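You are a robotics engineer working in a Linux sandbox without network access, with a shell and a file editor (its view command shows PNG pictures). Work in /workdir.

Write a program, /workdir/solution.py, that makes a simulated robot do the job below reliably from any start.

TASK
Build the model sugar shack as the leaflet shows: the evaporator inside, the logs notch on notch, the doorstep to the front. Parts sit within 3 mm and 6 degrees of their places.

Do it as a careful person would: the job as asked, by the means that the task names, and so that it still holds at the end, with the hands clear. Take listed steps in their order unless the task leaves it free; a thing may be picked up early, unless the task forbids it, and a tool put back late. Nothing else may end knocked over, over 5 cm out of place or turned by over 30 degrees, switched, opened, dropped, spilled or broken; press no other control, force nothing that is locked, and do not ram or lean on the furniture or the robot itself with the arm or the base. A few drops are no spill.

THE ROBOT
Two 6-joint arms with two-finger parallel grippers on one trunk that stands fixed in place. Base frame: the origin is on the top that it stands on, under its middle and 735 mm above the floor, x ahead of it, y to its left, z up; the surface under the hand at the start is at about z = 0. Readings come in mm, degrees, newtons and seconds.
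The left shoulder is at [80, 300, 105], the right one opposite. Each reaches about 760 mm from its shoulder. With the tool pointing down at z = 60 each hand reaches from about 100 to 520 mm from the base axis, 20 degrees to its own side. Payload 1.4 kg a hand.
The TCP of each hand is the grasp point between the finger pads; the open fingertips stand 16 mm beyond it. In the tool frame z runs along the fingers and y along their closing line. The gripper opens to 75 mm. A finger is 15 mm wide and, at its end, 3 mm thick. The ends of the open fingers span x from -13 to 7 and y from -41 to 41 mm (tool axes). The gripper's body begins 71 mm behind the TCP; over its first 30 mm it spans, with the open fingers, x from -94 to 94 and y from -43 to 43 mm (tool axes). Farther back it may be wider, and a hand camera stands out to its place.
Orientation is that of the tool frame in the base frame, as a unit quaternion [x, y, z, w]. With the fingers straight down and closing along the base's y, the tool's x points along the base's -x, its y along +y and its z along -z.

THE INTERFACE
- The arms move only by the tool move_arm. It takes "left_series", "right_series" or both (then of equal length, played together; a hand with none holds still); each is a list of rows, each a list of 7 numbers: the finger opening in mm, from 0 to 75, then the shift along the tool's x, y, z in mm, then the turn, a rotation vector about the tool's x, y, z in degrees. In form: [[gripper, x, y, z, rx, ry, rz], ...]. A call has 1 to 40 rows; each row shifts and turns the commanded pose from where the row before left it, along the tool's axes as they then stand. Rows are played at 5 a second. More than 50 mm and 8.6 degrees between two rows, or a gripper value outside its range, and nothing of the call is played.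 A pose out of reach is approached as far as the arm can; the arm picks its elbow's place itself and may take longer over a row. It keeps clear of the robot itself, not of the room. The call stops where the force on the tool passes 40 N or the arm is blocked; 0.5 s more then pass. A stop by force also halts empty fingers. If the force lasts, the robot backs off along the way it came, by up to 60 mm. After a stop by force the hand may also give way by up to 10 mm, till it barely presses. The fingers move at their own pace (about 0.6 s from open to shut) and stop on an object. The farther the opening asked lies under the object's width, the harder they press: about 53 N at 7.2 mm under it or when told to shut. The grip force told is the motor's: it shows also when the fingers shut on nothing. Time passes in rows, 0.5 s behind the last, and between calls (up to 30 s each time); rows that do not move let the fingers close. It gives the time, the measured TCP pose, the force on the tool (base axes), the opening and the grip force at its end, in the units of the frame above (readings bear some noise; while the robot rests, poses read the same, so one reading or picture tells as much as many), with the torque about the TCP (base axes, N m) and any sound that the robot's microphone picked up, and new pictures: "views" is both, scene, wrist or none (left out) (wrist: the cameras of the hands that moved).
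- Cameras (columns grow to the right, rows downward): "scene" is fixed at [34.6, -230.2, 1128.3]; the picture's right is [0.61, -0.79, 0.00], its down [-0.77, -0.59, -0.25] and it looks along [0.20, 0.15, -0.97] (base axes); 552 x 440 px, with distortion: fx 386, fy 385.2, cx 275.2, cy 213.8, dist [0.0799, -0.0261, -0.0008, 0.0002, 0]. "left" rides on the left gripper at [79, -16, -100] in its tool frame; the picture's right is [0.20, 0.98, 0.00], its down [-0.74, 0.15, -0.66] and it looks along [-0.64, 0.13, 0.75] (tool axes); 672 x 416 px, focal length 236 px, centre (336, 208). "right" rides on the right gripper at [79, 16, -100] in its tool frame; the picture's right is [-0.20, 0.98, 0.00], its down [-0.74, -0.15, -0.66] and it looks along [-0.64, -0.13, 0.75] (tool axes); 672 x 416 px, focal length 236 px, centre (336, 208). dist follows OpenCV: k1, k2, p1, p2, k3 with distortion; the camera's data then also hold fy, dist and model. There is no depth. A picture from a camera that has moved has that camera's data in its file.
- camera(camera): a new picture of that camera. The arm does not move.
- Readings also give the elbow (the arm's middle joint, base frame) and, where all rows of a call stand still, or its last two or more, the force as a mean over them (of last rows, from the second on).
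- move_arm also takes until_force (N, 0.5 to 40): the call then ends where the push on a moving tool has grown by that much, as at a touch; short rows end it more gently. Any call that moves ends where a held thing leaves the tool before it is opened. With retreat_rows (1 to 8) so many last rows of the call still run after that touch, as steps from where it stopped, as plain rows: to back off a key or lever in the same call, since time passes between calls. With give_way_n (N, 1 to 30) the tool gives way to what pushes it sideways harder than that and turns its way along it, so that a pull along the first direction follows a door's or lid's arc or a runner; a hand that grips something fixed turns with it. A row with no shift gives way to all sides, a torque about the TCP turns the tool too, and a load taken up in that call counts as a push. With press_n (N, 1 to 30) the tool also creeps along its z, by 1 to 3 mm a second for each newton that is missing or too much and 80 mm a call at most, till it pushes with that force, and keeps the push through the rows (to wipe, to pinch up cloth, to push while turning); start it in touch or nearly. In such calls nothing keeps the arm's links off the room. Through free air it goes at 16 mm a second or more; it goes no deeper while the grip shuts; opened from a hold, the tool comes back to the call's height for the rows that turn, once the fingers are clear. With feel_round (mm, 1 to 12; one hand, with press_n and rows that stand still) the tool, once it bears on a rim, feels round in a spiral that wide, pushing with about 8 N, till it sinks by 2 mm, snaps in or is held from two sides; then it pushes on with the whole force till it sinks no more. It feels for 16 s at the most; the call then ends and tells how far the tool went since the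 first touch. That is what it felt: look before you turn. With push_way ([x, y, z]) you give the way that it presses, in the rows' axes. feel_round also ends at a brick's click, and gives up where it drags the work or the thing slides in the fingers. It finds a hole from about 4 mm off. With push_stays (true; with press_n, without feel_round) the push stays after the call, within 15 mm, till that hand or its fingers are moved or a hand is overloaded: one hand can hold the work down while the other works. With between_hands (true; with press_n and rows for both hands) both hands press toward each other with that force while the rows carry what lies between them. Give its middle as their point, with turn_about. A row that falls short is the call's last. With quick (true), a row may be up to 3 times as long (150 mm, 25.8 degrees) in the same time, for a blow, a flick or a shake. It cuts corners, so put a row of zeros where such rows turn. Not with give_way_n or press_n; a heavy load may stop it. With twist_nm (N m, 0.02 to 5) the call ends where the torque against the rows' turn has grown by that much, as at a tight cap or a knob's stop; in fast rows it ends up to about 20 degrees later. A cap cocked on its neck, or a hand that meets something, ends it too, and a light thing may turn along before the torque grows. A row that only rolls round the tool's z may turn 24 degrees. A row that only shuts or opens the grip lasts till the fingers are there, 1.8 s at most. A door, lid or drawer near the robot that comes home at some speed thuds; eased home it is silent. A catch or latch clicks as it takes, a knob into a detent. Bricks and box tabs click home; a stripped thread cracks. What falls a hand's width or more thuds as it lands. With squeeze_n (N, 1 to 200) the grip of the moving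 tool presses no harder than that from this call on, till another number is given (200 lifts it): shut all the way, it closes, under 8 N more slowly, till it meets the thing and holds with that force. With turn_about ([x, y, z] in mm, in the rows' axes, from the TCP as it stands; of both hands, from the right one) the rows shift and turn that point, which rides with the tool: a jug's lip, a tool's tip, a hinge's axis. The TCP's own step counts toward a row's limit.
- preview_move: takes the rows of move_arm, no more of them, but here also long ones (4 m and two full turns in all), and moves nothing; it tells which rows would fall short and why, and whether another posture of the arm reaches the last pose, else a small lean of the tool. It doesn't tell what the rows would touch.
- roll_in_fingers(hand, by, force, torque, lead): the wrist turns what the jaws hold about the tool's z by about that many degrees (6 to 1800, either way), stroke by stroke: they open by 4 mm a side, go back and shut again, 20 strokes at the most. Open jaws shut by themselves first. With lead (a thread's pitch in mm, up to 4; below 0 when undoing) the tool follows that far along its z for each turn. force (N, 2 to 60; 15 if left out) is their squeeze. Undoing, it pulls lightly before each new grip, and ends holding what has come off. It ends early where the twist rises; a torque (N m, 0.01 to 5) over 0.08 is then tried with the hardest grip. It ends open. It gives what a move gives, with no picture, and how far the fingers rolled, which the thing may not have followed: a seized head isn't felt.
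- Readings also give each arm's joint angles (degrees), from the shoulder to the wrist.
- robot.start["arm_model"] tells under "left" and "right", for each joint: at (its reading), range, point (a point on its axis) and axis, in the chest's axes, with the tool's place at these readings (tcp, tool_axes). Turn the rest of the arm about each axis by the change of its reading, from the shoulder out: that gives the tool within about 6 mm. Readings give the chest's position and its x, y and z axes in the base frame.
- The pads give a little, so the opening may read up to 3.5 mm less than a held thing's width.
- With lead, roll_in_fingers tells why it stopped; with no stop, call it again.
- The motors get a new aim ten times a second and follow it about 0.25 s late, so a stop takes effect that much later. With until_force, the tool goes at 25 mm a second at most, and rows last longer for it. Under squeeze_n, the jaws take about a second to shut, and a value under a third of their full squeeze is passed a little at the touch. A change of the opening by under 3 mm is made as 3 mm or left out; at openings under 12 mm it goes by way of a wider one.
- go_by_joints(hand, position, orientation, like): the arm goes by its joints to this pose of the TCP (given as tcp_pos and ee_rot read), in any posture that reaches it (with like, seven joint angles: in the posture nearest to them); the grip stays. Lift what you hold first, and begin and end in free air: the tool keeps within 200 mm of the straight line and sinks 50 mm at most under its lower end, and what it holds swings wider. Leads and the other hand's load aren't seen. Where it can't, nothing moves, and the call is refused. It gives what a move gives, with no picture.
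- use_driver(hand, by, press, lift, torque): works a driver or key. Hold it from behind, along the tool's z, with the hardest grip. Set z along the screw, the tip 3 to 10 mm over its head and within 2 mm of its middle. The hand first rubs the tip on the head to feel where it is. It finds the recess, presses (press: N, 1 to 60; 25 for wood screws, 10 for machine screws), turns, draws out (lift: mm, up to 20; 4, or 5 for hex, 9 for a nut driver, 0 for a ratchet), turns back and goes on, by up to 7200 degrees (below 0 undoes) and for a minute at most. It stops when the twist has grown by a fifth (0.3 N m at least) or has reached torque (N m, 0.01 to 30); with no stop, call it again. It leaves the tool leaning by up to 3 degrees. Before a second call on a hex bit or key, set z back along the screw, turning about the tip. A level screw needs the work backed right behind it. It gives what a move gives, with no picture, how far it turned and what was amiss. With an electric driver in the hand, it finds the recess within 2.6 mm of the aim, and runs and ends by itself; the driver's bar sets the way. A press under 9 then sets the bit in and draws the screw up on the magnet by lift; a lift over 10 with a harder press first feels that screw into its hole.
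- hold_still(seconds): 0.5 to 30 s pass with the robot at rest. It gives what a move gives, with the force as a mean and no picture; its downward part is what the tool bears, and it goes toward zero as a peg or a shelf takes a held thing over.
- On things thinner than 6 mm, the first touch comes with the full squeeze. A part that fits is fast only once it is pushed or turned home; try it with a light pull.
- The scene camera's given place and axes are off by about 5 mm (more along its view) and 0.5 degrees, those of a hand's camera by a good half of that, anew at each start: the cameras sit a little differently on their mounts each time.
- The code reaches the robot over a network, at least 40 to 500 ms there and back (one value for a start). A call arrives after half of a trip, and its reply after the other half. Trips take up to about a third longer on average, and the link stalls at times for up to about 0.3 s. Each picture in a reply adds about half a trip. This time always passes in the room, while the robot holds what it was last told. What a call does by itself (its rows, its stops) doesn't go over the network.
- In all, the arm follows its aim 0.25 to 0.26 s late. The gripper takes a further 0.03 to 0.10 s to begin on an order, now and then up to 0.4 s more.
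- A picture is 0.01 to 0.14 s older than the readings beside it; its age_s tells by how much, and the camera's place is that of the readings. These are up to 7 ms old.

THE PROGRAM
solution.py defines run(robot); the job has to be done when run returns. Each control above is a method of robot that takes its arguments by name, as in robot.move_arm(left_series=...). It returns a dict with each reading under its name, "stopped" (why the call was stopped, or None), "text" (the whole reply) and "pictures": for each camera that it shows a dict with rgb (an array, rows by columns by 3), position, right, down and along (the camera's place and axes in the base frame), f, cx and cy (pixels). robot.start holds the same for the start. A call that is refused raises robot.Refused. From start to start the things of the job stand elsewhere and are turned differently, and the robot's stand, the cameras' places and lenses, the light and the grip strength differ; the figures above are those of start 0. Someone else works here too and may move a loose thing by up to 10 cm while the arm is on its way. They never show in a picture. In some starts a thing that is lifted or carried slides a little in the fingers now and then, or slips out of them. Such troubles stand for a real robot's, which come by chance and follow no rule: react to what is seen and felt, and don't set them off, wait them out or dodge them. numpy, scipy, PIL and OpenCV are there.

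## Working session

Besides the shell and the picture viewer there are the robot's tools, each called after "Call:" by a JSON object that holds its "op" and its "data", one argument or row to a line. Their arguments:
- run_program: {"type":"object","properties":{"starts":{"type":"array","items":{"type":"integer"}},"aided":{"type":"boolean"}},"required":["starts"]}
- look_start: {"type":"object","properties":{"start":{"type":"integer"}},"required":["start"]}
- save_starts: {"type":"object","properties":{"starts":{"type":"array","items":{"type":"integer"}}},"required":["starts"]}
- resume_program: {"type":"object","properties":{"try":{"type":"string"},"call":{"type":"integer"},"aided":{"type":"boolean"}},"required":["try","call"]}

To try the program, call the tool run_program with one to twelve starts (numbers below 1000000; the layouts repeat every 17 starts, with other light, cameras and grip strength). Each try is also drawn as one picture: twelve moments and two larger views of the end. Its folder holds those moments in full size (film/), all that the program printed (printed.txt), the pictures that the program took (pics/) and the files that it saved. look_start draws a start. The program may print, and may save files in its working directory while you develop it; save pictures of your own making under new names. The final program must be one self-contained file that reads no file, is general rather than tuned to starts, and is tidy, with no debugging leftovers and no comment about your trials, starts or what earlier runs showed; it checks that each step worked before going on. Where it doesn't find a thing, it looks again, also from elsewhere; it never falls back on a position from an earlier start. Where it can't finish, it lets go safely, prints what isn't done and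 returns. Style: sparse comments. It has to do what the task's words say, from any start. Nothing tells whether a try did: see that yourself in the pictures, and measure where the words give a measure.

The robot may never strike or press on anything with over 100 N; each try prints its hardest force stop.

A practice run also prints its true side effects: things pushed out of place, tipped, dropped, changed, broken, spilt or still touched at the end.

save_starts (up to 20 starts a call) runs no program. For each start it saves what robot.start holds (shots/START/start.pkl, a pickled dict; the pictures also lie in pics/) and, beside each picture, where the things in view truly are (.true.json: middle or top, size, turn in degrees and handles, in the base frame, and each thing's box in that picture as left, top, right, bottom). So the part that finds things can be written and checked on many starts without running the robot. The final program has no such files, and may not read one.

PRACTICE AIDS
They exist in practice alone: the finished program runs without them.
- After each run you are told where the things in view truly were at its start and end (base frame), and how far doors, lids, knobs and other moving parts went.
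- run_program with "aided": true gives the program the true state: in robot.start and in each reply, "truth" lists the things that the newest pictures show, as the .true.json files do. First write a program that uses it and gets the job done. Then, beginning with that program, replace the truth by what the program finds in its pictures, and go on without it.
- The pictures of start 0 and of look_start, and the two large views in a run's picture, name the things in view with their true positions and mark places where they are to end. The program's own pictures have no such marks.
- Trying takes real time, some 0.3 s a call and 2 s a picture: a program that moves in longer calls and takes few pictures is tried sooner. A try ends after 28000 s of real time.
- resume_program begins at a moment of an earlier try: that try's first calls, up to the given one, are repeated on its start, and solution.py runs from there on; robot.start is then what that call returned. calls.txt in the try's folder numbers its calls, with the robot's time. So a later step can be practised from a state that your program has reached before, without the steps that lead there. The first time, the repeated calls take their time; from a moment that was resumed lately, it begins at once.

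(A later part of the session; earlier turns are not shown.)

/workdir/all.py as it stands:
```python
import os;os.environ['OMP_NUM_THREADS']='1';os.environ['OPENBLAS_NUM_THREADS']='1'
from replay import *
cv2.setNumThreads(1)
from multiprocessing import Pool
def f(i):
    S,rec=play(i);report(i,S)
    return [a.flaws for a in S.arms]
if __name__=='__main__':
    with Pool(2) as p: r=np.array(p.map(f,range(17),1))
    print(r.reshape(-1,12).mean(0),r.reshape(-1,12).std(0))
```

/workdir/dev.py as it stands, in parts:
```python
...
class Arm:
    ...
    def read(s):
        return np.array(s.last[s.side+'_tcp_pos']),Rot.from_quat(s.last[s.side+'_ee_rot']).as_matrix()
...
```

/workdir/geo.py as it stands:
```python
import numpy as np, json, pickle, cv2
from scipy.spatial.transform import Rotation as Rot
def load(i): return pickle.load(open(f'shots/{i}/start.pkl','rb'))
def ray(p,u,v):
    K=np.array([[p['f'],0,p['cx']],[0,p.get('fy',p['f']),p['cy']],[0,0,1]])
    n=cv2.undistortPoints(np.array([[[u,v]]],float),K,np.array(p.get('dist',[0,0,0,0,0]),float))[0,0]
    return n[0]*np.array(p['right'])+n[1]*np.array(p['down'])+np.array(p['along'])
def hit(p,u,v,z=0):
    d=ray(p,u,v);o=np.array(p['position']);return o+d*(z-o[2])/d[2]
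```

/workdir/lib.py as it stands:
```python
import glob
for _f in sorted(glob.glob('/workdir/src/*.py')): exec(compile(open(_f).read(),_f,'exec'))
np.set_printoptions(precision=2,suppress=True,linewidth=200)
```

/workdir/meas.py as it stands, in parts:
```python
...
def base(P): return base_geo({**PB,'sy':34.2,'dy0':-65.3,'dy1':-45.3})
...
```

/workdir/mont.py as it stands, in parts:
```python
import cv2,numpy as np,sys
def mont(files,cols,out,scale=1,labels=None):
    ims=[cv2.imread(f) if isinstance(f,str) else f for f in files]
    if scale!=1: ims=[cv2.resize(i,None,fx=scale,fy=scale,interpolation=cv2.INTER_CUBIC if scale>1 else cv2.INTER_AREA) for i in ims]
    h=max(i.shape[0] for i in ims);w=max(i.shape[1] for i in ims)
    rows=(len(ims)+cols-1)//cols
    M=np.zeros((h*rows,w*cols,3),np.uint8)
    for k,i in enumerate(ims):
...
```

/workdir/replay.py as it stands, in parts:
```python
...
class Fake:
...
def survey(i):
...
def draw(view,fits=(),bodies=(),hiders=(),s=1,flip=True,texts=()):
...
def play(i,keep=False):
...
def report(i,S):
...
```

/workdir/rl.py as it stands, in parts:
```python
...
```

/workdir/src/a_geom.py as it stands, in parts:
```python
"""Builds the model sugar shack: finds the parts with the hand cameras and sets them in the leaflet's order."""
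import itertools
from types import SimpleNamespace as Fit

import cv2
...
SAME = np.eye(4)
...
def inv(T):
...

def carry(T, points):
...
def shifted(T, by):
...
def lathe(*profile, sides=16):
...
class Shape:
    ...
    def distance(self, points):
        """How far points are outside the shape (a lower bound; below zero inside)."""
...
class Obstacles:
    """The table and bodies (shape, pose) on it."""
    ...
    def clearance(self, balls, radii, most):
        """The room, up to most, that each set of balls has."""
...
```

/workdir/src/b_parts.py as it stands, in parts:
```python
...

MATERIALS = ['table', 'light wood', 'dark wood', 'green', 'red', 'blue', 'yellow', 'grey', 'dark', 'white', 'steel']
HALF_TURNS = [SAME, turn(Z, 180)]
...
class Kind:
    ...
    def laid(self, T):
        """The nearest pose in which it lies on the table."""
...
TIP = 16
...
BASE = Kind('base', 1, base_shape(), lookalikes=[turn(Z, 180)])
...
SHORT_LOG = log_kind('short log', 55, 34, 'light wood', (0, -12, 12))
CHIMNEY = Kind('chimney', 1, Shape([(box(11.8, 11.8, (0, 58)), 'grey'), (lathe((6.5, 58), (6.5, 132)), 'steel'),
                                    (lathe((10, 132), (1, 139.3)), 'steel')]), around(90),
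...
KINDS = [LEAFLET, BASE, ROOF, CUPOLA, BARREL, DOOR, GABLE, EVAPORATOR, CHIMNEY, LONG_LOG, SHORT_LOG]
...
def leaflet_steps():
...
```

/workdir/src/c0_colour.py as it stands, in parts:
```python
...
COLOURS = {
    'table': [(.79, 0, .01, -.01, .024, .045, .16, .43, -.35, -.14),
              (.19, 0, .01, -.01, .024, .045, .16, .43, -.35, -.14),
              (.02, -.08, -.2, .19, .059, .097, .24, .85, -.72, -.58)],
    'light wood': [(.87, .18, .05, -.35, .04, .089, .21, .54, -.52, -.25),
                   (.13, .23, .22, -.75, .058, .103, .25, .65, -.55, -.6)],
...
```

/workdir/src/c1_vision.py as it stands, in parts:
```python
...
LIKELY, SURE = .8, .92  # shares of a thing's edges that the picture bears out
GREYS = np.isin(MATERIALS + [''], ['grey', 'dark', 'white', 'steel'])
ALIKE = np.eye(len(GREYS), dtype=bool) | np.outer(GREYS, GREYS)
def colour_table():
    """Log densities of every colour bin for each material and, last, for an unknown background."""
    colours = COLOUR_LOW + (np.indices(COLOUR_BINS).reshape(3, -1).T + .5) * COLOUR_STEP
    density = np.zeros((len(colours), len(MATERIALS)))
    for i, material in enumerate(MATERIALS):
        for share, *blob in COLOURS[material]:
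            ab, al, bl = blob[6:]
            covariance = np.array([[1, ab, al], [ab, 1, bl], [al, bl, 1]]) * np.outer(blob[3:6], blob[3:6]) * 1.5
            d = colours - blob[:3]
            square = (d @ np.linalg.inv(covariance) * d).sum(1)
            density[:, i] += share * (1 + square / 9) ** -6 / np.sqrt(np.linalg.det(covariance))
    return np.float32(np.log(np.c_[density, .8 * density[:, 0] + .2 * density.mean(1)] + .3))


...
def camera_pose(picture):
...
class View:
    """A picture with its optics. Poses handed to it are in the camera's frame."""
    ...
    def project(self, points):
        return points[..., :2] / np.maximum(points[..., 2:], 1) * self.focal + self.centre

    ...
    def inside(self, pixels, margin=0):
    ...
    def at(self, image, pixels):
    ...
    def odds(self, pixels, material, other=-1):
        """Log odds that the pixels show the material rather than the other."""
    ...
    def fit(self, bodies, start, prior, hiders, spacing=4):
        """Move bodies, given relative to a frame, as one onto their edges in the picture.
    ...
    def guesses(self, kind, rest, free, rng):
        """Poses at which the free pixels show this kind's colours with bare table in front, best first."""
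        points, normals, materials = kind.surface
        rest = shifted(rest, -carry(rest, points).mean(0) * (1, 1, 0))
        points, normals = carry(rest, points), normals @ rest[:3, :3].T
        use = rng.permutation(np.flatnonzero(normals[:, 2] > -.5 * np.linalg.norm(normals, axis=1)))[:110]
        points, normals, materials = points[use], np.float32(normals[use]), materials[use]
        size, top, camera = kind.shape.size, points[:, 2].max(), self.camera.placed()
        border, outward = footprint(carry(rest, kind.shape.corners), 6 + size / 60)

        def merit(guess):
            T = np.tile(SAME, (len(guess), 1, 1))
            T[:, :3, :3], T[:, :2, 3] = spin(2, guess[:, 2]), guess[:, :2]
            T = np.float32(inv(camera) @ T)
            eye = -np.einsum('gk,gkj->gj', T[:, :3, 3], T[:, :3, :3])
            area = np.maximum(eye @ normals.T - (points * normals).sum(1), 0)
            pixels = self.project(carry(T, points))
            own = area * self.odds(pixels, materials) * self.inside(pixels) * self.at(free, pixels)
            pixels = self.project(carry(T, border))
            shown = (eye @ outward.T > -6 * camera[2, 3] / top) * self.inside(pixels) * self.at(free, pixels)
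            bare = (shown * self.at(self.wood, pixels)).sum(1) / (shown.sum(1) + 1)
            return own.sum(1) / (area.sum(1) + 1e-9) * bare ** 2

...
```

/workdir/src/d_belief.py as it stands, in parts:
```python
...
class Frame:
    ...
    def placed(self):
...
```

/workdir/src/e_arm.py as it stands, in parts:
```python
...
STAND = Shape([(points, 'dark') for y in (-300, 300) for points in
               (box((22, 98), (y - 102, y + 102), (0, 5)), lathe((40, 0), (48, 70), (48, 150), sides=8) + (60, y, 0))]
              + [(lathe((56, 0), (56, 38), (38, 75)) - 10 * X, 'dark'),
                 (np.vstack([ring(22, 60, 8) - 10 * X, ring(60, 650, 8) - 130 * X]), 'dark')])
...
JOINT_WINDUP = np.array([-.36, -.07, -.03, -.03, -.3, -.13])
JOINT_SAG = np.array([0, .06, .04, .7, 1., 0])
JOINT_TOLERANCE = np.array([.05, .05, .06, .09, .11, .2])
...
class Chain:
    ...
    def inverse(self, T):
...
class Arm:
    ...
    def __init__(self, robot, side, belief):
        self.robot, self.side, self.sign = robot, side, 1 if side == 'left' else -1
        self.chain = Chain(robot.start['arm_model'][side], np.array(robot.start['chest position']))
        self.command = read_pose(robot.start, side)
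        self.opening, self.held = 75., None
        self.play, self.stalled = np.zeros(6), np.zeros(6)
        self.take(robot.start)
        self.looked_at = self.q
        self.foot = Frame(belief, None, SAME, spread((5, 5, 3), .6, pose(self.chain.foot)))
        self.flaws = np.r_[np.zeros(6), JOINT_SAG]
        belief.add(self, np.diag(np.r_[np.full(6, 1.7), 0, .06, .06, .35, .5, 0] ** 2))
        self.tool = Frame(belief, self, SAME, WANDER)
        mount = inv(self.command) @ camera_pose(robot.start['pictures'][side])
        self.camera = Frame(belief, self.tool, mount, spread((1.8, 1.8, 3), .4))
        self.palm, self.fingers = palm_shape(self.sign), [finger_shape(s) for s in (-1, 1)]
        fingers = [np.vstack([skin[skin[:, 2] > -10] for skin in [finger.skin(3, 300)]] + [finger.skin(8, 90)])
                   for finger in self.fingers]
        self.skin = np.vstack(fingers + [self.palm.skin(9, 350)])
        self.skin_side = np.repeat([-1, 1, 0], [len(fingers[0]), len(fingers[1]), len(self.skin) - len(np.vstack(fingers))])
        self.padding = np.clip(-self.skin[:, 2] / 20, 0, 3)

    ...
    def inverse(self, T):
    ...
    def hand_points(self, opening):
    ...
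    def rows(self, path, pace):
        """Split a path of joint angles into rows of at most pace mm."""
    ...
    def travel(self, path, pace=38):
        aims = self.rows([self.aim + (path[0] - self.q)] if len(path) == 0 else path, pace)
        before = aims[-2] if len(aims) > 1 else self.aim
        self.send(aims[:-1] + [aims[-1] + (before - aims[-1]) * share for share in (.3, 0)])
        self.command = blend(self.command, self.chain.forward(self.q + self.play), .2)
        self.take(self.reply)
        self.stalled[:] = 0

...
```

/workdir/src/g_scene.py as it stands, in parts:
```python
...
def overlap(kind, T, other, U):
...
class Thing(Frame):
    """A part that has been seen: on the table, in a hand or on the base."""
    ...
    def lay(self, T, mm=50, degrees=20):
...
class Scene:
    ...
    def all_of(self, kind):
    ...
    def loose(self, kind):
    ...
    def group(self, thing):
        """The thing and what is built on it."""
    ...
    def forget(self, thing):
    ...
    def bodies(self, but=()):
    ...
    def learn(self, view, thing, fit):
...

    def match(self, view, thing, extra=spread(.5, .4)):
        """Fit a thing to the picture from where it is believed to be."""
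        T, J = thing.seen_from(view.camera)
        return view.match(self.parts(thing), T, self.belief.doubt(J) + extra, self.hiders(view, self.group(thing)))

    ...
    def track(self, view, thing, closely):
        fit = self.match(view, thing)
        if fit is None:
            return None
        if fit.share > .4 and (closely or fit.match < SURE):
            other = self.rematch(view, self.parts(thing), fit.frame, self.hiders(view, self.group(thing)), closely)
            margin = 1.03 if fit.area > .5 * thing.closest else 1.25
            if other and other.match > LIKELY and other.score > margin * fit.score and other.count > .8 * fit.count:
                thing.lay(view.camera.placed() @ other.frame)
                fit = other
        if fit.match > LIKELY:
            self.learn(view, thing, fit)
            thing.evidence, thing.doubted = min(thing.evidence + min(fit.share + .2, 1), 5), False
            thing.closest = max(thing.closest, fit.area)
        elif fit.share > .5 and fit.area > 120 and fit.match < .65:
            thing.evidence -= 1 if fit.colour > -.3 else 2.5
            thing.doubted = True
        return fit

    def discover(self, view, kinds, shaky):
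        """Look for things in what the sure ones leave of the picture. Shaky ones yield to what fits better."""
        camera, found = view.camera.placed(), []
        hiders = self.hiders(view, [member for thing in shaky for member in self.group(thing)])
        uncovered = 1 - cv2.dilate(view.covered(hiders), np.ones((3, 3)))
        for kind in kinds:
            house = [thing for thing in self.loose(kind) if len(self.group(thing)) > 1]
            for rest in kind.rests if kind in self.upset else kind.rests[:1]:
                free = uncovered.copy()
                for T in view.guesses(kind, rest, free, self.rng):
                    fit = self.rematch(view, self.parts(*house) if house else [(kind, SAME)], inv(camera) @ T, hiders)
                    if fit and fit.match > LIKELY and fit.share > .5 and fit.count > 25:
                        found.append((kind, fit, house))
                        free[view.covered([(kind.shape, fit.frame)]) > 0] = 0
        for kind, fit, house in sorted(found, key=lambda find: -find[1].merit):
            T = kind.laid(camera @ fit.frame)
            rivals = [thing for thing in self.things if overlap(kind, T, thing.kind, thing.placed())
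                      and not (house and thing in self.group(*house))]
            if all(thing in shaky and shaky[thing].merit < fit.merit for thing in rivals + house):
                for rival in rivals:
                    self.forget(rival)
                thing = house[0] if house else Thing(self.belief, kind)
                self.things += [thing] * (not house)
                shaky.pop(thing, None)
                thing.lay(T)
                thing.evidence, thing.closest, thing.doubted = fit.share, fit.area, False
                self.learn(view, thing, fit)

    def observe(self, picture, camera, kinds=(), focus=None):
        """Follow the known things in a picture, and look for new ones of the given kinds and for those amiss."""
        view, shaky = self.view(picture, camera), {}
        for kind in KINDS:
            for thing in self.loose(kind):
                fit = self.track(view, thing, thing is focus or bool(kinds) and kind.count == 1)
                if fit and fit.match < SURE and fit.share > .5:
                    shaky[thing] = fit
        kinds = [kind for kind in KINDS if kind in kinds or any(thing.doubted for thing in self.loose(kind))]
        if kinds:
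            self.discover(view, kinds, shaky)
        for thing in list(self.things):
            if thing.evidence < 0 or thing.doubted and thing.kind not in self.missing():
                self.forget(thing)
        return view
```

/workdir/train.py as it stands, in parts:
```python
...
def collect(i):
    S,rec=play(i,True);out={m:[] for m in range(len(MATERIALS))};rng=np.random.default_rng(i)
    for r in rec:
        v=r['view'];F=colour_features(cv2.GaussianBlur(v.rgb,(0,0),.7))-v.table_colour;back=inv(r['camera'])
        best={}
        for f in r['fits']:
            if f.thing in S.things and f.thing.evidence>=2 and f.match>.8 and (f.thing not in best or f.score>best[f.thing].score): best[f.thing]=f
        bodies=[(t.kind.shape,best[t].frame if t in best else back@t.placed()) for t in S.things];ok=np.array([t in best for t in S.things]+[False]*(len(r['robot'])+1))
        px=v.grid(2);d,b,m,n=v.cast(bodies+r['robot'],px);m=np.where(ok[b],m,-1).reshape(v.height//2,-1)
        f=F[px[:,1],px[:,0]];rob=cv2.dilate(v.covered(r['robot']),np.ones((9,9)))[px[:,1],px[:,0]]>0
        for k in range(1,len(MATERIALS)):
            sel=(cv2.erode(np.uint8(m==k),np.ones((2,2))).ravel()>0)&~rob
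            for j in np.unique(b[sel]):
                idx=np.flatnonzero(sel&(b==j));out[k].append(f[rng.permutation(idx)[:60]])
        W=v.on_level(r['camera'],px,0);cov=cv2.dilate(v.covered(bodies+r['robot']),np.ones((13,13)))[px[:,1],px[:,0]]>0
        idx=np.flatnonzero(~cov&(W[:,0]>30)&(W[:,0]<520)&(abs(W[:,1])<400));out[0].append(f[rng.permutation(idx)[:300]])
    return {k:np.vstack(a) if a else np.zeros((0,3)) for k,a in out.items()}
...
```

View /workdir/view/f.png

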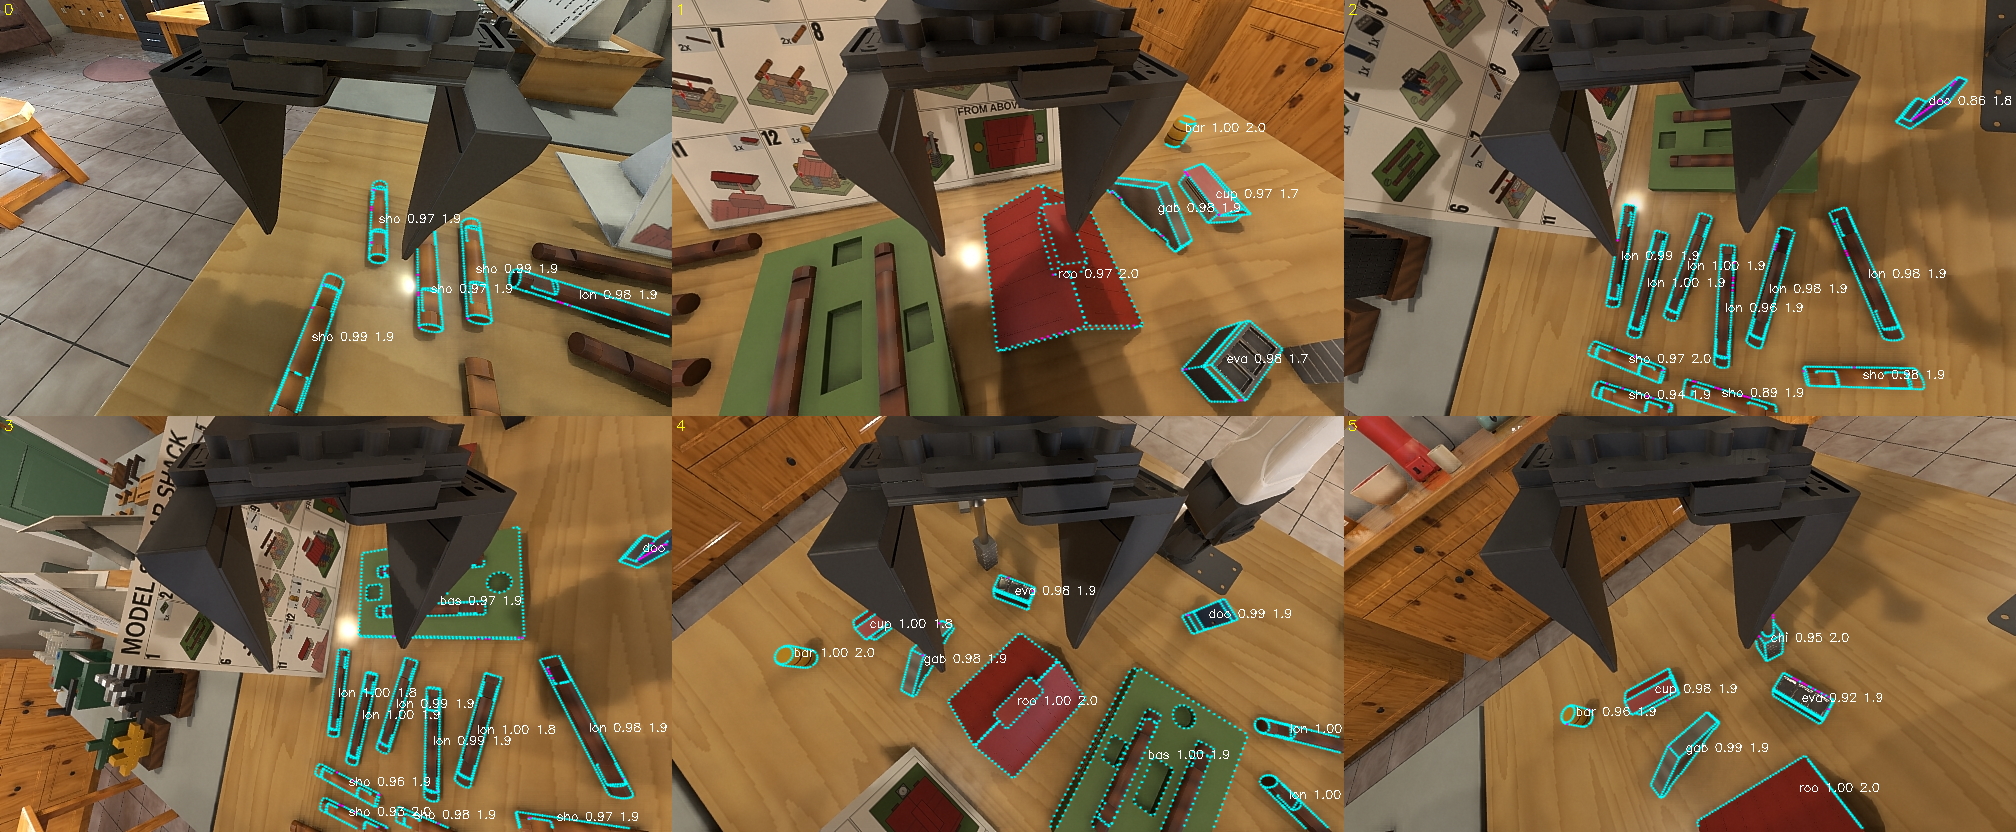

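```bash
cd /workdir && cat > trace.py <<'E'
from replay import *
_t=Scene.track;_o=Scene.observe;n=[-1]
def tr(s,view,thing,closely):
    f=_t(s,view,thing,closely)
    if f: print('%s%.2f%s'%(thing.kind.name[:3],f.match,'' if f.share>.5 else '~'),end=' ')
    return f
def ob(s,*a,**k):
    print('\n',n[0],end=': ');n[0]+=1;old=list(s.things);v=_o(s,*a,**k);print('| +',[t.kind.name[:3] for t in s.things if t not in old],'-',[t.kind.name[:3] for t in old if t not in s.things],end='');return v
Scene.track=tr;Scene.observe=ob
i=int(sys.argv[1]);S,rec=play(i,True);print();report(i,S);pickle.dump(None,open('/tmp/x','wb'))
if sys.argv[2:]: mont([draw(rec[int(k)]['view'],rec[int(k)]['fits'][:12]) for k in sys.argv[2:]],3,'view/f.png')
E
OMP_NUM_THREADS=1 python3 trace.py 14
```

```text
 -1: | + [] - []
 0: | + ['sho', 'sho', 'lon', 'sho', 'sho'] - []
 1: | + ['eva', 'roo', 'gab', 'cup', 'bar'] - []
 2: lon1.00 sho0.97 sho0.94 | + ['sho', 'lon', 'lon', 'lon', 'lon', 'lon', 'doo', 'sho'] - []
 3: doo0.85 lon1.00 lon1.00 lon0.98 lon0.99 lon0.99 lon1.00 sho0.96 sho0.93 sho0.97~ sho0.98~ | + ['bas'] - []
 4: bas1.00 roo1.00 cup1.00~ bar1.00 doo0.99 gab0.98 eva0.98 lon1.00 lon1.00~ | + [] - []
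 5: roo1.00~ cup0.98 bar0.96 gab0.99 eva0.92 | + ['chi'] - []
 6: bas1.00 roo0.99 bar0.97 doo0.99 lon0.95 lon0.98 lon0.99~ lon0.96~ sho0.98~ | + [] - []
 7: bas0.99~ roo0.90 cup0.95 gab1.00 eva0.88 | + ['eva', 'sho', 'sho', 'sho'] - ['eva']
 8: cup0.93~ bar1.00 gab1.00~ eva0.95 chi1.00 sho0.04 sho0.05 | + ['gab'] - ['sho', 'sho']
 9: roo0.90 cup1.00 doo0.97~ gab1.00 gab0.98 eva1.00 chi1.00 | + [] - []
 10: bas1.00 bar0.95~ lon0.99 lon0.94 lon0.99 lon0.96 lon0.98 lon0.99 sho1.00 sho1.00~ | + [] - []
 11: bas1.00 doo0.88 lon0.98 lon1.00 lon0.99 lon1.00 lon0.99 lon1.00 sho0.94 sho0.95 sho0.74 | + [] - []
 12: bas0.99 lon0.98 lon0.99 lon1.00 lon1.00 lon1.00 lon1.00 sho0.94 sho1.00 sho0.98~ sho0.98 sho1.00 | + ['lea'] - []
 13: lea0.91 bas0.99 roo0.91 cup0.96 bar0.97 gab0.91 lon0.99 lon0.99 lon0.95~ lon1.00 lon0.97 lon1.00 sho0.97 | + ['roo', 'gab'] - ['roo', 'gab']
 14: sho1.00 sho1.00 sho0.99 sho0.98 sho0.96 | + [] - []
 15: | + [] - []
 16: | + [] - []
 17: bas0.98 doo1.00 lon0.98 lon0.98 lon0.98 lon0.98 lon0.99 lon0.99 sho0.90 sho1.00 sho0.92 sho0.95 sho0.96 sho0.84 | + ['sho', 'sho'] - ['sho', 'sho']
 18: sho0.96 sho1.00 sho1.00 sho0.93 sho1.00~ sho0.99 | + [] - []
 19: | + [] - []
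14 leaf:2 base:5 roof:1 cupo:5 barr:5 door:5 gabl:2,1 evap:3 chim:3 long:5,5,5,5,5,5 shor:5,5,5,5,2,2,1!! err [-3.4 -5.7 -0.8] max [1.3 2.5 2. ]
```

```bash
cd /workdir && python3 - <<'E'
s=open('src/g_scene.py').read()
a=s.index("        for kind, fit, house in sorted(found");b=s.index("    def observe")
s=s[:a]+'''        for kind, fit, house in sorted(found, key=lambda find: -find[1].merit):
            T = kind.laid(camera @ fit.frame)
            rivals = house + [thing for thing in self.things if overlap(kind, T, thing.kind, thing.placed())
                              and not (house and thing in self.group(*house))]
            if all(thing in shaky and shaky[thing].merit + .04 * fit.count < fit.merit for thing in rivals):
                thing = next((rival for rival in rivals if rival.kind is kind), None) or Thing(self.belief, kind)
                for rival in set(rivals) - {thing}:
                    self.forget(rival)
                self.things += [thing] * (thing not in self.things)
                shaky.pop(thing, None)
                thing.lay(T)
                self.confirm(view, thing, fit)

'''+s[b:]
s=s.replace("""            self.learn(view, thing, fit)
            thing.evidence, thing.doubted = min(thing.evidence + min(fit.share + .2, 1), 5), False
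            thing.closest = max(thing.closest, fit.area)
""","""            self.confirm(view, thing, fit)
""")
s=s.replace("""    def match(self, view, thing,""","""    def confirm(self, view, thing, fit):
        self.learn(view, thing, fit)
        thing.evidence = min(max(thing.evidence, 0) + min(.8 * fit.share + fit.count / 200, 2), 5)
        thing.closest, thing.doubted = max(thing.closest, fit.area), False

    def match(self, view, thing,""")
s=s.replace("fit.match > LIKELY and fit.share > .5 and fit.count > 25:","fit.match > LIKELY and fit.count > 25 and (fit.share > .5 or fit.count > 150):")
open('src/g_scene.py','w').write(s)
s=open('src/c1_vision.py').read()
s=s.replace("""            own = area * self.odds(pixels, materials) * self.inside(pixels) * self.at(free, pixels)
""","""            seen = area * self.inside(pixels) * self.at(free, pixels)
            own = (seen * self.odds(pixels, materials)).sum(1) / (.7 * area + .3 * seen + 1e-9).sum(1)
""").replace("return own.sum(1) / (area.sum(1) + 1e-9) * bare ** 2","return own * bare ** 2")
s=s.replace("""        return points[..., :2] / np.maximum(points[..., 2:], 1) * self.focal + self.centre""","""        return points[..., :2] * (1 / np.maximum(points[..., 2:], 1)) * self.focal + self.centre""")
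open('src/c1_vision.py','w').write(s)
E
time python3 all.py
```

```text
1 leaf:5 base:5 roof:5 cupo:5 barr:5 door:5 gabl:5,5 evap:5,1!! chim:!! long:5,5,5,5,5,5 shor:5,5,5,5,4,4 err [1.6 6.5 0.9] max [1.5 2.9 0.9]
0 leaf:5 base:5 roof:5 cupo:5 barr:5 door:5 gabl:5,4 evap:5 chim:5 long:5,5,5,5,5,4 shor:5,5,5,5,5,5 err [-4.1  1.2 -0.3] max [1.7 1.8 0.6]
2 leaf:2 base:5 roof:5 cupo:5 barr:4 door:5 gabl:5,5 evap:5 chim:4 long:5,5,5,5,5,5 shor:5,5,5,5,5,5 err [-5.  -0.   0.1] max [1.7 2.4 0.4]
3 leaf:5 base:5 roof:5 cupo:5 barr:5 door:5 gabl:5,4 evap:5 chim:5 long:5,5,5,5,5,5 shor:5,5,5,5,5,4 err [-9.8  5.9  0.4] max [1.3 2.  0.7]
4 leaf:5 base:5 roof:5 cupo:4 barr:5 door:5 gabl:5,4 evap:3 chim:5 long:5,5,5,5,5,5 shor:5,5,5,5,5,5 err [ 3.  -1.9 -0.7] max [3.5 3.9 0.7]
5 leaf:5 base:5 roof:5 cupo:5 barr:5 door:5 gabl:5,1 evap:5 chim:5 long:5,5,5,5,5,5 shor:5,5,5,4,4,4 err [-1.6  0.9 -0.3] max [3.9 3.5 0.6]
6 leaf:5 base:5 roof:5 cupo:5 barr:5 door:5 gabl:5,5 evap:5 chim:5 long:5,5,5,5,5,5 shor:5,5,5,5,5,5 err [-6.5 -1.2 -0.5] max [1.5 5.1 0.5]
7 leaf:5,2!! base:5 roof:5 cupo:5 barr:5 door:5 gabl:5,5 evap:5 chim:4 long:5,5,5,5,5,5 shor:5,5,5,5,5,5 err [-11.    3.6   1. ] max [1.3 3.3 0.8]
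8 leaf:5 base:5 roof:5 cupo:5 barr:5 door:5 gabl:5,5 evap:5 chim:2 long:5,5,5,5,5,5 shor:5,5,5,5,5,5 err [ 0.5 -0.2 -0.4] max [1.1 4.3 0.6]
9 leaf:5 base:5 roof:5 cupo:5 barr:5 door:5 gabl:5,4,1!! evap:5 chim:5 long:5,5,5,5,5,5 shor:5,5,5,5,5,5 err [-9.4  3.5  0.1] max [1.6 4.3 0.6]
10 leaf:3 base:5 roof:5 cupo:5 barr:5 door:5 gabl:5,1 evap:5 chim:5 long:5,5,5,5,5,5 shor:5,5,5,5,5,5,1!! err [4.  3.7 0.1] max [2.6 4.  0.7]
11 leaf:1 base:5 roof:5 cupo:5 barr:5 door:5 gabl:5,5 evap:4 chim:!! long:5,5,5,5,5,5 shor:5,5,5,5,5,4 err [-1.   0.7  0.2] max [1.5 2.  0.6]
12 leaf:5 base:5 roof:5 cupo:5 barr:5 door:5 gabl:5,5 evap:5 chim:5 long:5,5,5,5,5,4,1,1!! shor:5,5,5,5,5,3 err [-3.  -2.9 -0.7] max [2.  2.  0.5]
13 leaf:5 base:5 roof:5 cupo:5 barr:5 door:5 gabl:5,4 evap:5 chim:5 long:5,5,5,5,5,5 shor:5,5,5,5,5,5 err [-3.2  0.7  0.1] max [1.6 3.8 0.6]
14 leaf:2 base:5 roof:5 cupo:5 barr:5 door:5 gabl:5,3 evap:5 chim:3 long:5,5,5,5,5,5 shor:5,5,5,5,5,5,1!! err [-3.6 -3.6 -0.7] max [1.4 3.2 0.7]
15 leaf:4 base:5 roof:5 cupo:5 barr:5 door:5 gabl:5,5 evap:5 chim:5 long:5,5,5,5,5,5 shor:5,5,5,5,5,5 err [-1.5 -1.  -0.4] max [1.6 4.3 0.5]
16 leaf:5 base:5 roof:5 cupo:5 barr:5 door:5 gabl:5,3 evap:5 chim:5 long:5,5,5,5,5,5 shor:5,5,5,5,5,5 err [ 0.1 -1.1 -0.2] max [1.  1.5 0.8]
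[ 0.11  0.41 -0.07  0.38  0.09 -0.21  0.    0.03  0.04  0.54  1.09  0.  ] [0.54 0.44 0.48 1.45 1.39 2.24 0.   0.02 0.01 0.12 0.26 0.  ]
real	4m10.772s
user	7m59.990s
sys	0m0.377s
```

```bash
cd /workdir && python3 - <<'E'
from replay import *
st,shots=survey(1);print(geo.hit(shots[-1][3],472/1.4,205/1.4))
st,shots=survey(11);p=shots[-1][3];im=p['rgb'][:,:,::-1].copy();v=View(p,Fit(placed=lambda:camera_pose(p)))
for x in range(0,701,100):
    for y in range(-700,1,100):
        u=np.int32(v.project(carry(inv(camera_pose(p)),[(x,y,0)])[0]));cv2.putText(im,'%d%d'%(x/100,-y/100),tuple(u),0,.3,(255,255,255));cv2.circle(im,tuple(u),1,(0,0,255))
cv2.imwrite('view/g.png',im)
E
```

```text
[ 457.31 -222.44    0.  ]
```

View /workdir/view/g.png

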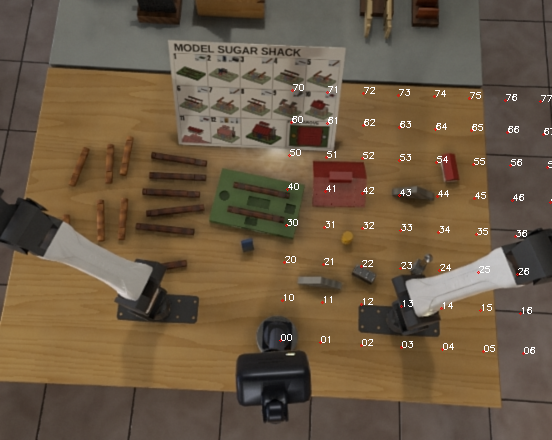

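```bash
cd /workdir && OMP_NUM_THREADS=1 python3 crops.py 1,457,-222,50 11,200,-340,50
```

```text
(no output)
```

View /workdir/view/f.png

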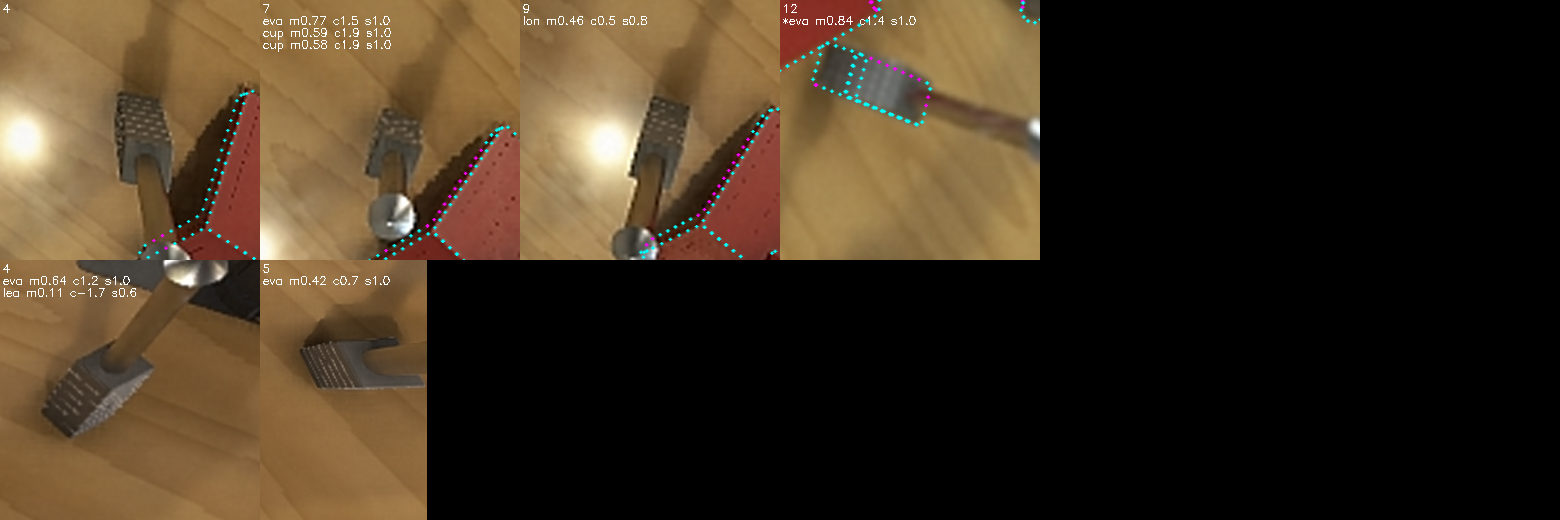

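```bash
cd /workdir && python3 - <<'E'
s=open('src/b_parts.py').read()
s=s.replace("'white', 'steel']","'white', 'steel',\n             'any']")
s=s.replace("(lathe((6.5, 58), (6.5, 132)), 'steel')","(lathe((6.5, 58), (6.5, 132)), 'any')")
open('src/b_parts.py','w').write(s)
s=open('src/c1_vision.py').read()
s=s.replace("np.isin(MATERIALS + [''], [","np.isin(MATERIALS, [")
s=s.replace("for each material and, last, for an unknown background.","for each material; the last stands for mirrors and what is unknown.")
s=s.replace("density = np.zeros((len(colours), len(MATERIALS)))\n    for i, material in enumerate(MATERIALS):","density = np.zeros((len(colours), len(COLOURS)))\n    for i, material in enumerate(COLOURS):")
s=s.replace("""        use = rng.permutation(np.flatnonzero(normals[:, 2] > -.5 * np.linalg.norm(normals, axis=1)))[:110]
""","""        telling = (normals[:, 2] > -.5 * np.linalg.norm(normals, axis=1)) & (materials != MATERIALS.index('any'))
        use = rng.permutation(np.flatnonzero(telling))[:110]
""")
open('src/c1_vision.py','w').write(s)
s=open('src/e_arm.py').read()
s=s.replace("JOINT_SAG = np.array([0, .06, .04, .7, 1., 0])","JOINT_SAG = np.array([0, .04, .04, .55, 1.1, 0])")
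s=s.replace("np.r_[np.full(6, 1.7), 0, .06, .06, .35, .5, 0]","np.r_[1, 1, 1, 1.8, 1.8, 2.5, 0, .05, .05, .2, .4, 0]")
s=s.replace("aims = self.rows([self.aim + (path[0] - self.q)] if len(path) == 0 else path, pace)","aims = self.rows(path, pace)")
open('src/e_arm.py','w').write(s)
s=open('all.py').read()
s=s.replace("    return [a.flaws","    pickle.dump([(t.kind.name,t.placed(),t.evidence) for t in S.things],open(f'/workdir/shots/{i}/things.pkl','wb'))\n    return [a.flaws")
open('all.py','w').write(s)
s=open('train.py').read()
s=s.replace("range(len(MATERIALS))}","range(len(MATERIALS)-1)}").replace("range(1,len(MATERIALS))","range(1,len(MATERIALS)-1)").replace("enumerate(MATERIALS)","enumerate(MATERIALS[:-1])")
open('train.py','w').write(s)
E
(python3 all.py > all.txt 2>&1 &) ; cat >> src/f_plan.py <<'E'


HEIGHTS = np.array([0, 5, 10, 16, 22, 29, 36, 44, 53, 63, 75, 90])


def way_out(tools):
    """The direction nearest to straight up in which open fingers slide off a part."""
    up = Z - tools[..., :3, 1] * tools[..., 2:3, 1]
    return up / (np.linalg.norm(up, axis=-1, keepdims=True) + 1e-9)


def reach_costs(arm, tools):
    """How awkward each tool pose is for the arm (inf if it is out of reach)."""
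    costs = np.full(len(tools), np.inf)
    down = np.flatnonzero((tools[:, 2, 2] < -.15) & (abs(tools[:, 2, 1]) < .72))
    tools = tools[down]
    leeway = arm.chain.leeway(arm.inverse(np.array([tools, shifted(tools, 25 * way_out(tools))]))).min(0)
    cost = np.arccos(-tools[:, 2, 2].clip(-1, 1)) ** 2 + 3 * abs(tools[:, 2, 1]) + 1.5 * np.maximum(1 - leeway / 14, 0)
    costs[down] = np.where(leeway > 3.5, cost, np.inf)
    return costs


def access(arm, kind, T, grasp, opening, obstacles):
    """The room that a hand has on its way to and from a part at T, and the height from which it can travel freely."""
    tool, shut = T @ grasp, Fit(room=0, rise=0)
    if arm.clearance(arm.inverse(tool[None]), obstacles, opening, most=2)[0] < 1:
        return shut
    empty, laden = (shifted(np.tile(tool, (len(HEIGHTS), 1, 1)), HEIGHTS[:, None] * way) for way in (way_out(tool), Z))
    points = carry(inv(T) @ empty, arm.hand_points(opening) + arm.padding[:, None] * Z)
    beside = kind.shape.distance(points.reshape(-1, 3)).reshape(len(HEIGHTS), -1).min(1)
    if beside.min() < 1.2:
        return shut
    q = arm.inverse(np.array([empty, laden]))
    rooms = np.minimum(*(arm.clearance(postures, obstacles, opening, most=10) for postures in q))
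    load = obstacles.clearance(carry(laden @ inv(grasp), kind.skin), 0, 10)
    above = empty[:, 2, 3] - TIP > carry(T, kind.shape.corners)[:, 2].max() + 6
    within = np.minimum.accumulate(arm.chain.leeway(q).min(0)) > 2.5
    free = np.flatnonzero((np.minimum(rooms, load) > 8.5) & (above | (beside > 8.5)) & within & (HEIGHTS > 20))
    return Fit(room=rooms[:free[0] + 1].min(), rise=HEIGHTS[free[0]]) if len(free) else shut


def crowding(room):
    return 2 * max(1 - room / 6, 0) ** 2 if room > 1.5 else np.inf


def grip_costs(arm, kind, sources, goal):
    """Costs of picking from each source and of putting down in each symmetric way, for every grasp."""
    return ([reach_costs(arm, T @ kind.grasps) + kind.costs for T in sources],
            [reach_costs(arm, goal @ S @ kind.grasps) for S in kind.symmetries])


def best_grip(arms, kind, sources, goal, obstacles, limit=np.inf):
    """The best arm and grasp to carry one of the things (thing: pose) to the goal; None if there is none."""
    options = []
    for a, arm in enumerate(arms):
        picks, puts = (np.array(costs) for costs in grip_costs(arm, kind, sources.values(), goal))
        costs = picks[:, None] + puts
        where = np.argwhere(costs < limit)
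        options.append(np.c_[costs[tuple(where.T)], np.full(len(where), a), where])
    options, best, things = np.vstack(options), None, list(sources)
    room = cache(obstacles)

    @cache
    def picking(a, i, k):
        return access(arms[a], kind, sources[things[i]], kind.grasps[k], kind.widths[k] + OPEN, room(arms[a], things[i]))

    @cache
    def putting(a, s, k):
        return access(arms[a], kind, goal @ kind.symmetries[s], kind.grasps[k], kind.widths[k] + AJAR,
                      room(arms[a], things[0] if len(things) == 1 else None))

    for cost, *indices in options[np.argsort(options[:, 0])[:6000]]:
        a, i, s, k = map(int, indices)
        if cost >= limit:
            break
        cost += crowding(putting(a, s, k).room)
        if cost < limit:
            cost += crowding(picking(a, i, k).room)
        if cost < limit:
            limit = cost - .05
            best = Fit(cost=cost, arm=arms[a], thing=things[i], grasp=kind.grasps[k], width=kind.widths[k],
                       goal=goal @ kind.symmetries[s])
    return best
E
python3 - <<'E'
s=open('/workdir/src/a_geom.py').read()
s=s.replace("import itertools\n","import itertools\nfrom functools import cache\n")
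open('/workdir/src/a_geom.py','w').write(s)
s=open('/workdir/src/f_plan.py').read()
s=s.replace("HEIGHTS = np.array","OPEN, AJAR = 14, 6  # how much wider than a part the fingers stand to take it and to let it go\nHEIGHTS = np.array")
open('/workdir/src/f_plan.py','w').write(s)
E
python3 --version; sleep 270; cat all.txt
```

```text
Python 3.13.15
1 leaf:5 base:5 roof:5 cupo:5 barr:5 door:5 gabl:5,1 evap:5 chim:5 long:5,5,5,5,5,5 shor:5,5,5,5,4,4 err [2.6 4.8 0.6] max [1.6 2.5 0.9]
0 leaf:5 base:5 roof:5 cupo:5 barr:5 door:5 gabl:5,5 evap:5 chim:5 long:5,5,5,5,5,4 shor:5,5,5,5,5,5 err [-2.8  1.3 -0.4] max [1.9 1.7 0.6]
2 leaf:1 base:5 roof:5 cupo:5 barr:4 door:5 gabl:5,1 evap:5 chim:5 long:5,5,5,5,5,5 shor:5,5,5,5,5,5 err [-6.3  1.5  0.1] max [1.9 2.5 0.4]
3 leaf:5 base:5 roof:5 cupo:5 barr:5 door:5 gabl:5,4 evap:5 chim:5 long:5,5,5,5,5,5 shor:5,5,5,5,5,4 err [-10.1   5.7   0.4] max [1.5 1.9 0.6]
4 leaf:5 base:5 roof:5 cupo:4 barr:5 door:5 gabl:5,4 evap:3,1!! chim:4 long:5,5,5,5,5,5 shor:5,5,5,5,5,5 err [ 2.7 -0.8 -0.5] max [3.6 3.9 0.7]
5 leaf:4 base:5 roof:5 cupo:5 barr:5 door:5 gabl:5,1 evap:5 chim:5 long:5,5,5,5,5,5 shor:5,5,5,5,4,4 err [-1.   2.1 -0.1] max [4.2 3.6 0.7]
6 leaf:5 base:5 roof:5 cupo:5 barr:5 door:5 gabl:5,5 evap:5 chim:5 long:5,5,5,5,5,5 shor:5,5,5,5,5,5 err [-7.9  0.5 -0.1] max [1.5 4.8 0.5]
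7 leaf:5 base:5 roof:5 cupo:5 barr:5 door:5 gabl:5,5 evap:5 chim:5 long:5,5,5,5,5,5 shor:5,5,5,5,5,5 err [-11.9   4.    1. ] max [1.4 3.6 0.8]
8 leaf:5 base:5 roof:5 cupo:5 barr:5 door:5 gabl:5,5 evap:5 chim:3 long:5,5,5,5,5,5 shor:5,5,5,5,5,5 err [ 0.1  0.5 -0.4] max [1.1 4.2 0.6]
9 leaf:5 base:5 roof:5 cupo:5 barr:5 door:5 gabl:5,5 evap:5 chim:5 long:5,5,5,5,5,5 shor:5,5,5,5,5,5 err [-9.3  2.1  0.1] max [1.3 3.3 0.5]
11 leaf:1 base:5 roof:5 cupo:5 barr:5 door:5 gabl:5,1 evap:3 chim:2 long:5,5,5,5,5,5 shor:5,5,5,5,5,4 err [-0.6  1.2  0.2] max [1.5 2.1 0.9]
10 leaf:2 base:5 roof:5 cupo:5 barr:5 door:5 gabl:5,3 evap:5,1!! chim:5 long:5,5,5,5,5,5 shor:5,5,5,5,5,5,1!! err [5. 3. 0.] max [2.3 3.7 0.9]
12 leaf:5 base:5 roof:5 cupo:5 barr:5 door:5 gabl:5,5 evap:5 chim:5 long:5,5,5,5,5,4,1!! shor:5,5,5,5,5,3 err [-3.9 -0.7 -0.5] max [2.1 2.1 0.6]
13 leaf:4 base:5 roof:5 cupo:5 barr:5 door:5 gabl:5,4 evap:5 chim:5 long:5,5,5,5,5,5 shor:5,5,5,5,5,5 err [-2.3  1.9  0.1] max [1.6 3.8 0.6]
14 leaf:!! base:5 roof:5 cupo:5 barr:5 door:5 gabl:5,3 evap:5 chim:3 long:5,5,5,5,5,5,5!! shor:5,5,5,5,5,5,1!! err [-2.5  3.9  0.3] max [1.3 2.5 0.7]
15 leaf:5 base:5 roof:5 cupo:5 barr:5 door:5 gabl:5,5 evap:5 chim:5 long:5,5,5,5,5,5 shor:5,5,5,5,5,5 err [-1.7  0.3 -0.3] max [1.6 4.4 0.5]
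16 leaf:5 base:5 roof:5 cupo:5 barr:5 door:5 gabl:5,5 evap:5 chim:5 long:5,5,5,5,5,5 shor:5,5,5,5,5,5 err [ 0.3 -0.6 -0.2] max [0.9 1.6 0.7]
[ 0.03  0.37 -0.07  0.37  0.13 -0.17  0.    0.03  0.04  0.52  1.11  0.  ] [0.4  0.4  0.36 1.59 1.37 2.36 0.   0.02 0.01 0.07 0.21 0.  ]
```

```bash
cd /workdir && cat > plantest.py <<'E'
import os;os.environ['OMP_NUM_THREADS']='1';os.environ['OPENBLAS_NUM_THREADS']='1'
from replay import *
from multiprocessing import Pool
def setup(i):
    S=Scene(Fake(geo.load(i)));L=pickle.load(open(f'shots/{i}/things.pkl','rb'))
    for k in KINDS:
        for n,T,e in sorted([l for l in L if l[0]==k.name],key=lambda l:-l[2])[:k.count]:
            t=Thing(S.belief,k);t.lay(T,1,1);t.evidence=5;S.things.append(t)
    return S
def f(i):
    S=setup(i);base=S.all_of(BASE)[0];out=[];t0=time.time()
    obst=lambda arm,thing: Obstacles([(STAND,SAME)]+S.bodies([thing]))
    for st in leaflet_steps():
        src={t:t.placed() for t in S.loose(st.kind)}
        g=best_grip(S.arms,st.kind,src,base.placed()@st.seat,obst)
        t=g.thing if g else list(src)[0]
        if g:
            tool=g.goal@g.grasp;out.append('%s%s%.1f'%(st.kind.name[:2],g.arm.side[0].upper(),g.cost))
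        else: out.append(st.kind.name[:2]+'-XXX')
        t.parent,t.local=base,st.seat
    print('%2d'%i,' '.join(out),'%.0fs'%(time.time()-t0),flush=True)
if __name__=='__main__':
    with Pool(2) as p: p.map(f,[int(a) for a in sys.argv[1:]] or range(17),1)
E
time python3 plantest.py; python3 -c "
import pickle
for n,T,e in pickle.load(open('/workdir/shots/14/things.pkl','rb')):
    if n in('base','long log'): print(n,T[:3,3].round(),e)"
```

```text
 1 doL0.0 evL0.1 shL0.2 shL0.3 loL0.3 loL0.6 shL0.2 shL0.3 loL0.3 loL0.7 shL0.3 shL0.5 loL0.5 loL0.4 ga-XXX ga-XXX ro-XXX cu-XXX baL0.6 ch-XXX 3s
 0 doR0.1 evR0.4 shL0.3 shL0.2 loL0.2 loL0.9 shL0.2 shL0.3 loL0.2 loL0.7 shL0.3 shL0.5 loL0.3 loL0.4 gaR0.2 gaR0.5 roL0.5 cu-XXX baL0.5 ch-XXX 4s
 2 doL0.1 evL0.6 shL0.3 shL0.2 loL0.2 loL0.7 shL0.3 shL0.2 loL0.2 loL0.6 shL0.4 shL0.7 loL0.3 loL0.4 gaR0.7 ga-XXX roR1.0 cu-XXX baR0.7 ch-XXX 5s
 3 doR0.2 evL0.4 shL0.3 shL0.3 loL0.2 loL0.8 shL0.2 shL0.3 loL0.3 loL0.7 shL0.3 shL0.5 loL0.3 loL0.6 gaL0.1 gaR1.0 roL0.5 cu-XXX baR0.6 ch-XXX 4s
 4 doR0.0 evR0.1 shL0.3 shL0.3 loL0.2 loL0.7 shL0.3 shL0.3 loL0.2 loL0.9 shL0.5 shL0.3 loL0.3 loL1.0 gaR0.4 gaR1.6 roR0.3 cu-XXX baR1.2 ch-XXX 4s
 5 doR0.0 evR0.1 shL0.2 shL0.2 loL0.2 loL0.6 shL0.2 shL0.2 loL0.3 loL0.7 shL0.2 shL0.7 loL0.3 loL0.6 gaR1.4 ga-XXX roL0.2 cu-XXX baL1.5 ch-XXX 6s
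 6 doR0.1 evR0.4 shL0.3 shL0.3 loL0.2 loL0.8 shL0.2 shL0.3 loL0.3 loL0.8 shL0.3 shL0.5 loL0.3 loL0.7 gaR0.2 ga-XXX roR0.6 cu-XXX baR0.5 ch-XXX 4s
 7 doR0.0 evR0.1 shL0.2 shL0.2 loL0.2 loL0.8 shL0.2 shL0.3 loL0.3 loL0.7 shL0.2 shL0.8 loL0.3 loL0.4 gaR0.2 gaR1.3 ro-XXX cu-XXX baR0.6 ch-XXX 4s
 8 doR0.1 evR0.1 shL0.2 shL0.2 loL0.2 loL1.1 shL0.2 shL0.2 loL0.2 loL0.8 shL0.4 shL0.3 loL0.3 loL0.7 gaR0.4 ga-XXX roR0.4 cu-XXX baR0.6 ch-XXX 4s
 9 doR0.4 evR0.3 shL0.5 shL0.3 loR0.5 loL1.1 shL0.5 shL0.3 loL0.5 loL0.8 shL0.5 sh-XXX loL0.5 loL0.7 gaR0.2 ga-XXX roR0.5 cu-XXX ba-XXX ch-XXX 6s
10 doL0.2 evR0.9 shL0.2 shL0.2 loL0.2 loL0.7 shL0.3 shL0.2 loL0.3 loL0.6 shL0.3 shL0.3 loL0.3 loL1.2 gaR0.7 ga-XXX roL1.0 cu-XXX ba-XXX ch-XXX 5s
11 doL0.0 evL0.4 shL0.2 shL0.3 loL0.3 loL0.6 shL0.2 shL0.3 loL0.3 loL0.5 shL0.3 shL0.3 loL0.5 loL0.9 gaL0.1 gaR0.3 roR0.5 cu-XXX baL0.6 ch-XXX 4s
12 doL0.0 evL0.4 shL0.2 shL0.3 loL0.3 loL0.6 shL0.2 shL0.3 loL0.3 loL0.7 shL0.3 shL0.3 loL0.5 loL0.8 gaR1.5 ga-XXX ro-XXX cu-XXX baL0.6 ch-XXX 4s
14 doR0.0 evR0.3 shR0.2 shR1.1 loR0.2 loR0.8 shL0.9 shL1.4 loR0.3 loR1.1 shL0.9 shL1.4 loR1.1 loR1.2 gaR0.2 gaR1.3 roR0.2 cu-XXX baR1.0 ch-XXX 3s
13 doR0.7 evR0.1 shL0.5 shL2.5 loR0.3 loR1.1 shL0.6 sh-XXX loR0.3 loR0.8 shL0.9 shL3.9 loL1.2 loL1.1 gaR0.2 ga-XXX roR1.0 cu-XXX baL0.7 ch-XXX 5s
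15 do-XXX evR0.4 shL0.5 shL0.2 loL0.3 loL1.1 shL0.8 shL0.3 loL0.3 loL0.8 shL1.3 shL0.3 loL0.4 loL0.7 gaR0.2 gaR0.5 ro-XXX cu-XXX baR0.6 ch-XXX 4s
16 doR0.0 evR0.1 shL0.3 shL0.2 loL0.2 loL0.6 shL0.2 shL0.2 loL0.2 loL0.5 shL0.3 shL0.9 loL0.2 loL0.4 gaR0.2 gaR0.2 roL0.5 cu-XXX baL0.5 ch-XXX 4s
long log [459.  62.   9.] 5
long log [459.  62.   9.] 5
base [ 380. -159.   -0.] 5
long log [197. -14.   9.] 5
long log [296.  28.   9.] 5
long log [405.  26.   9.] 5
long log [348.  63.   9.] 5
long log [509.  32.   9.] 5
real	0m36.317s
user	1m10.804s
sys	0m0.167s
```

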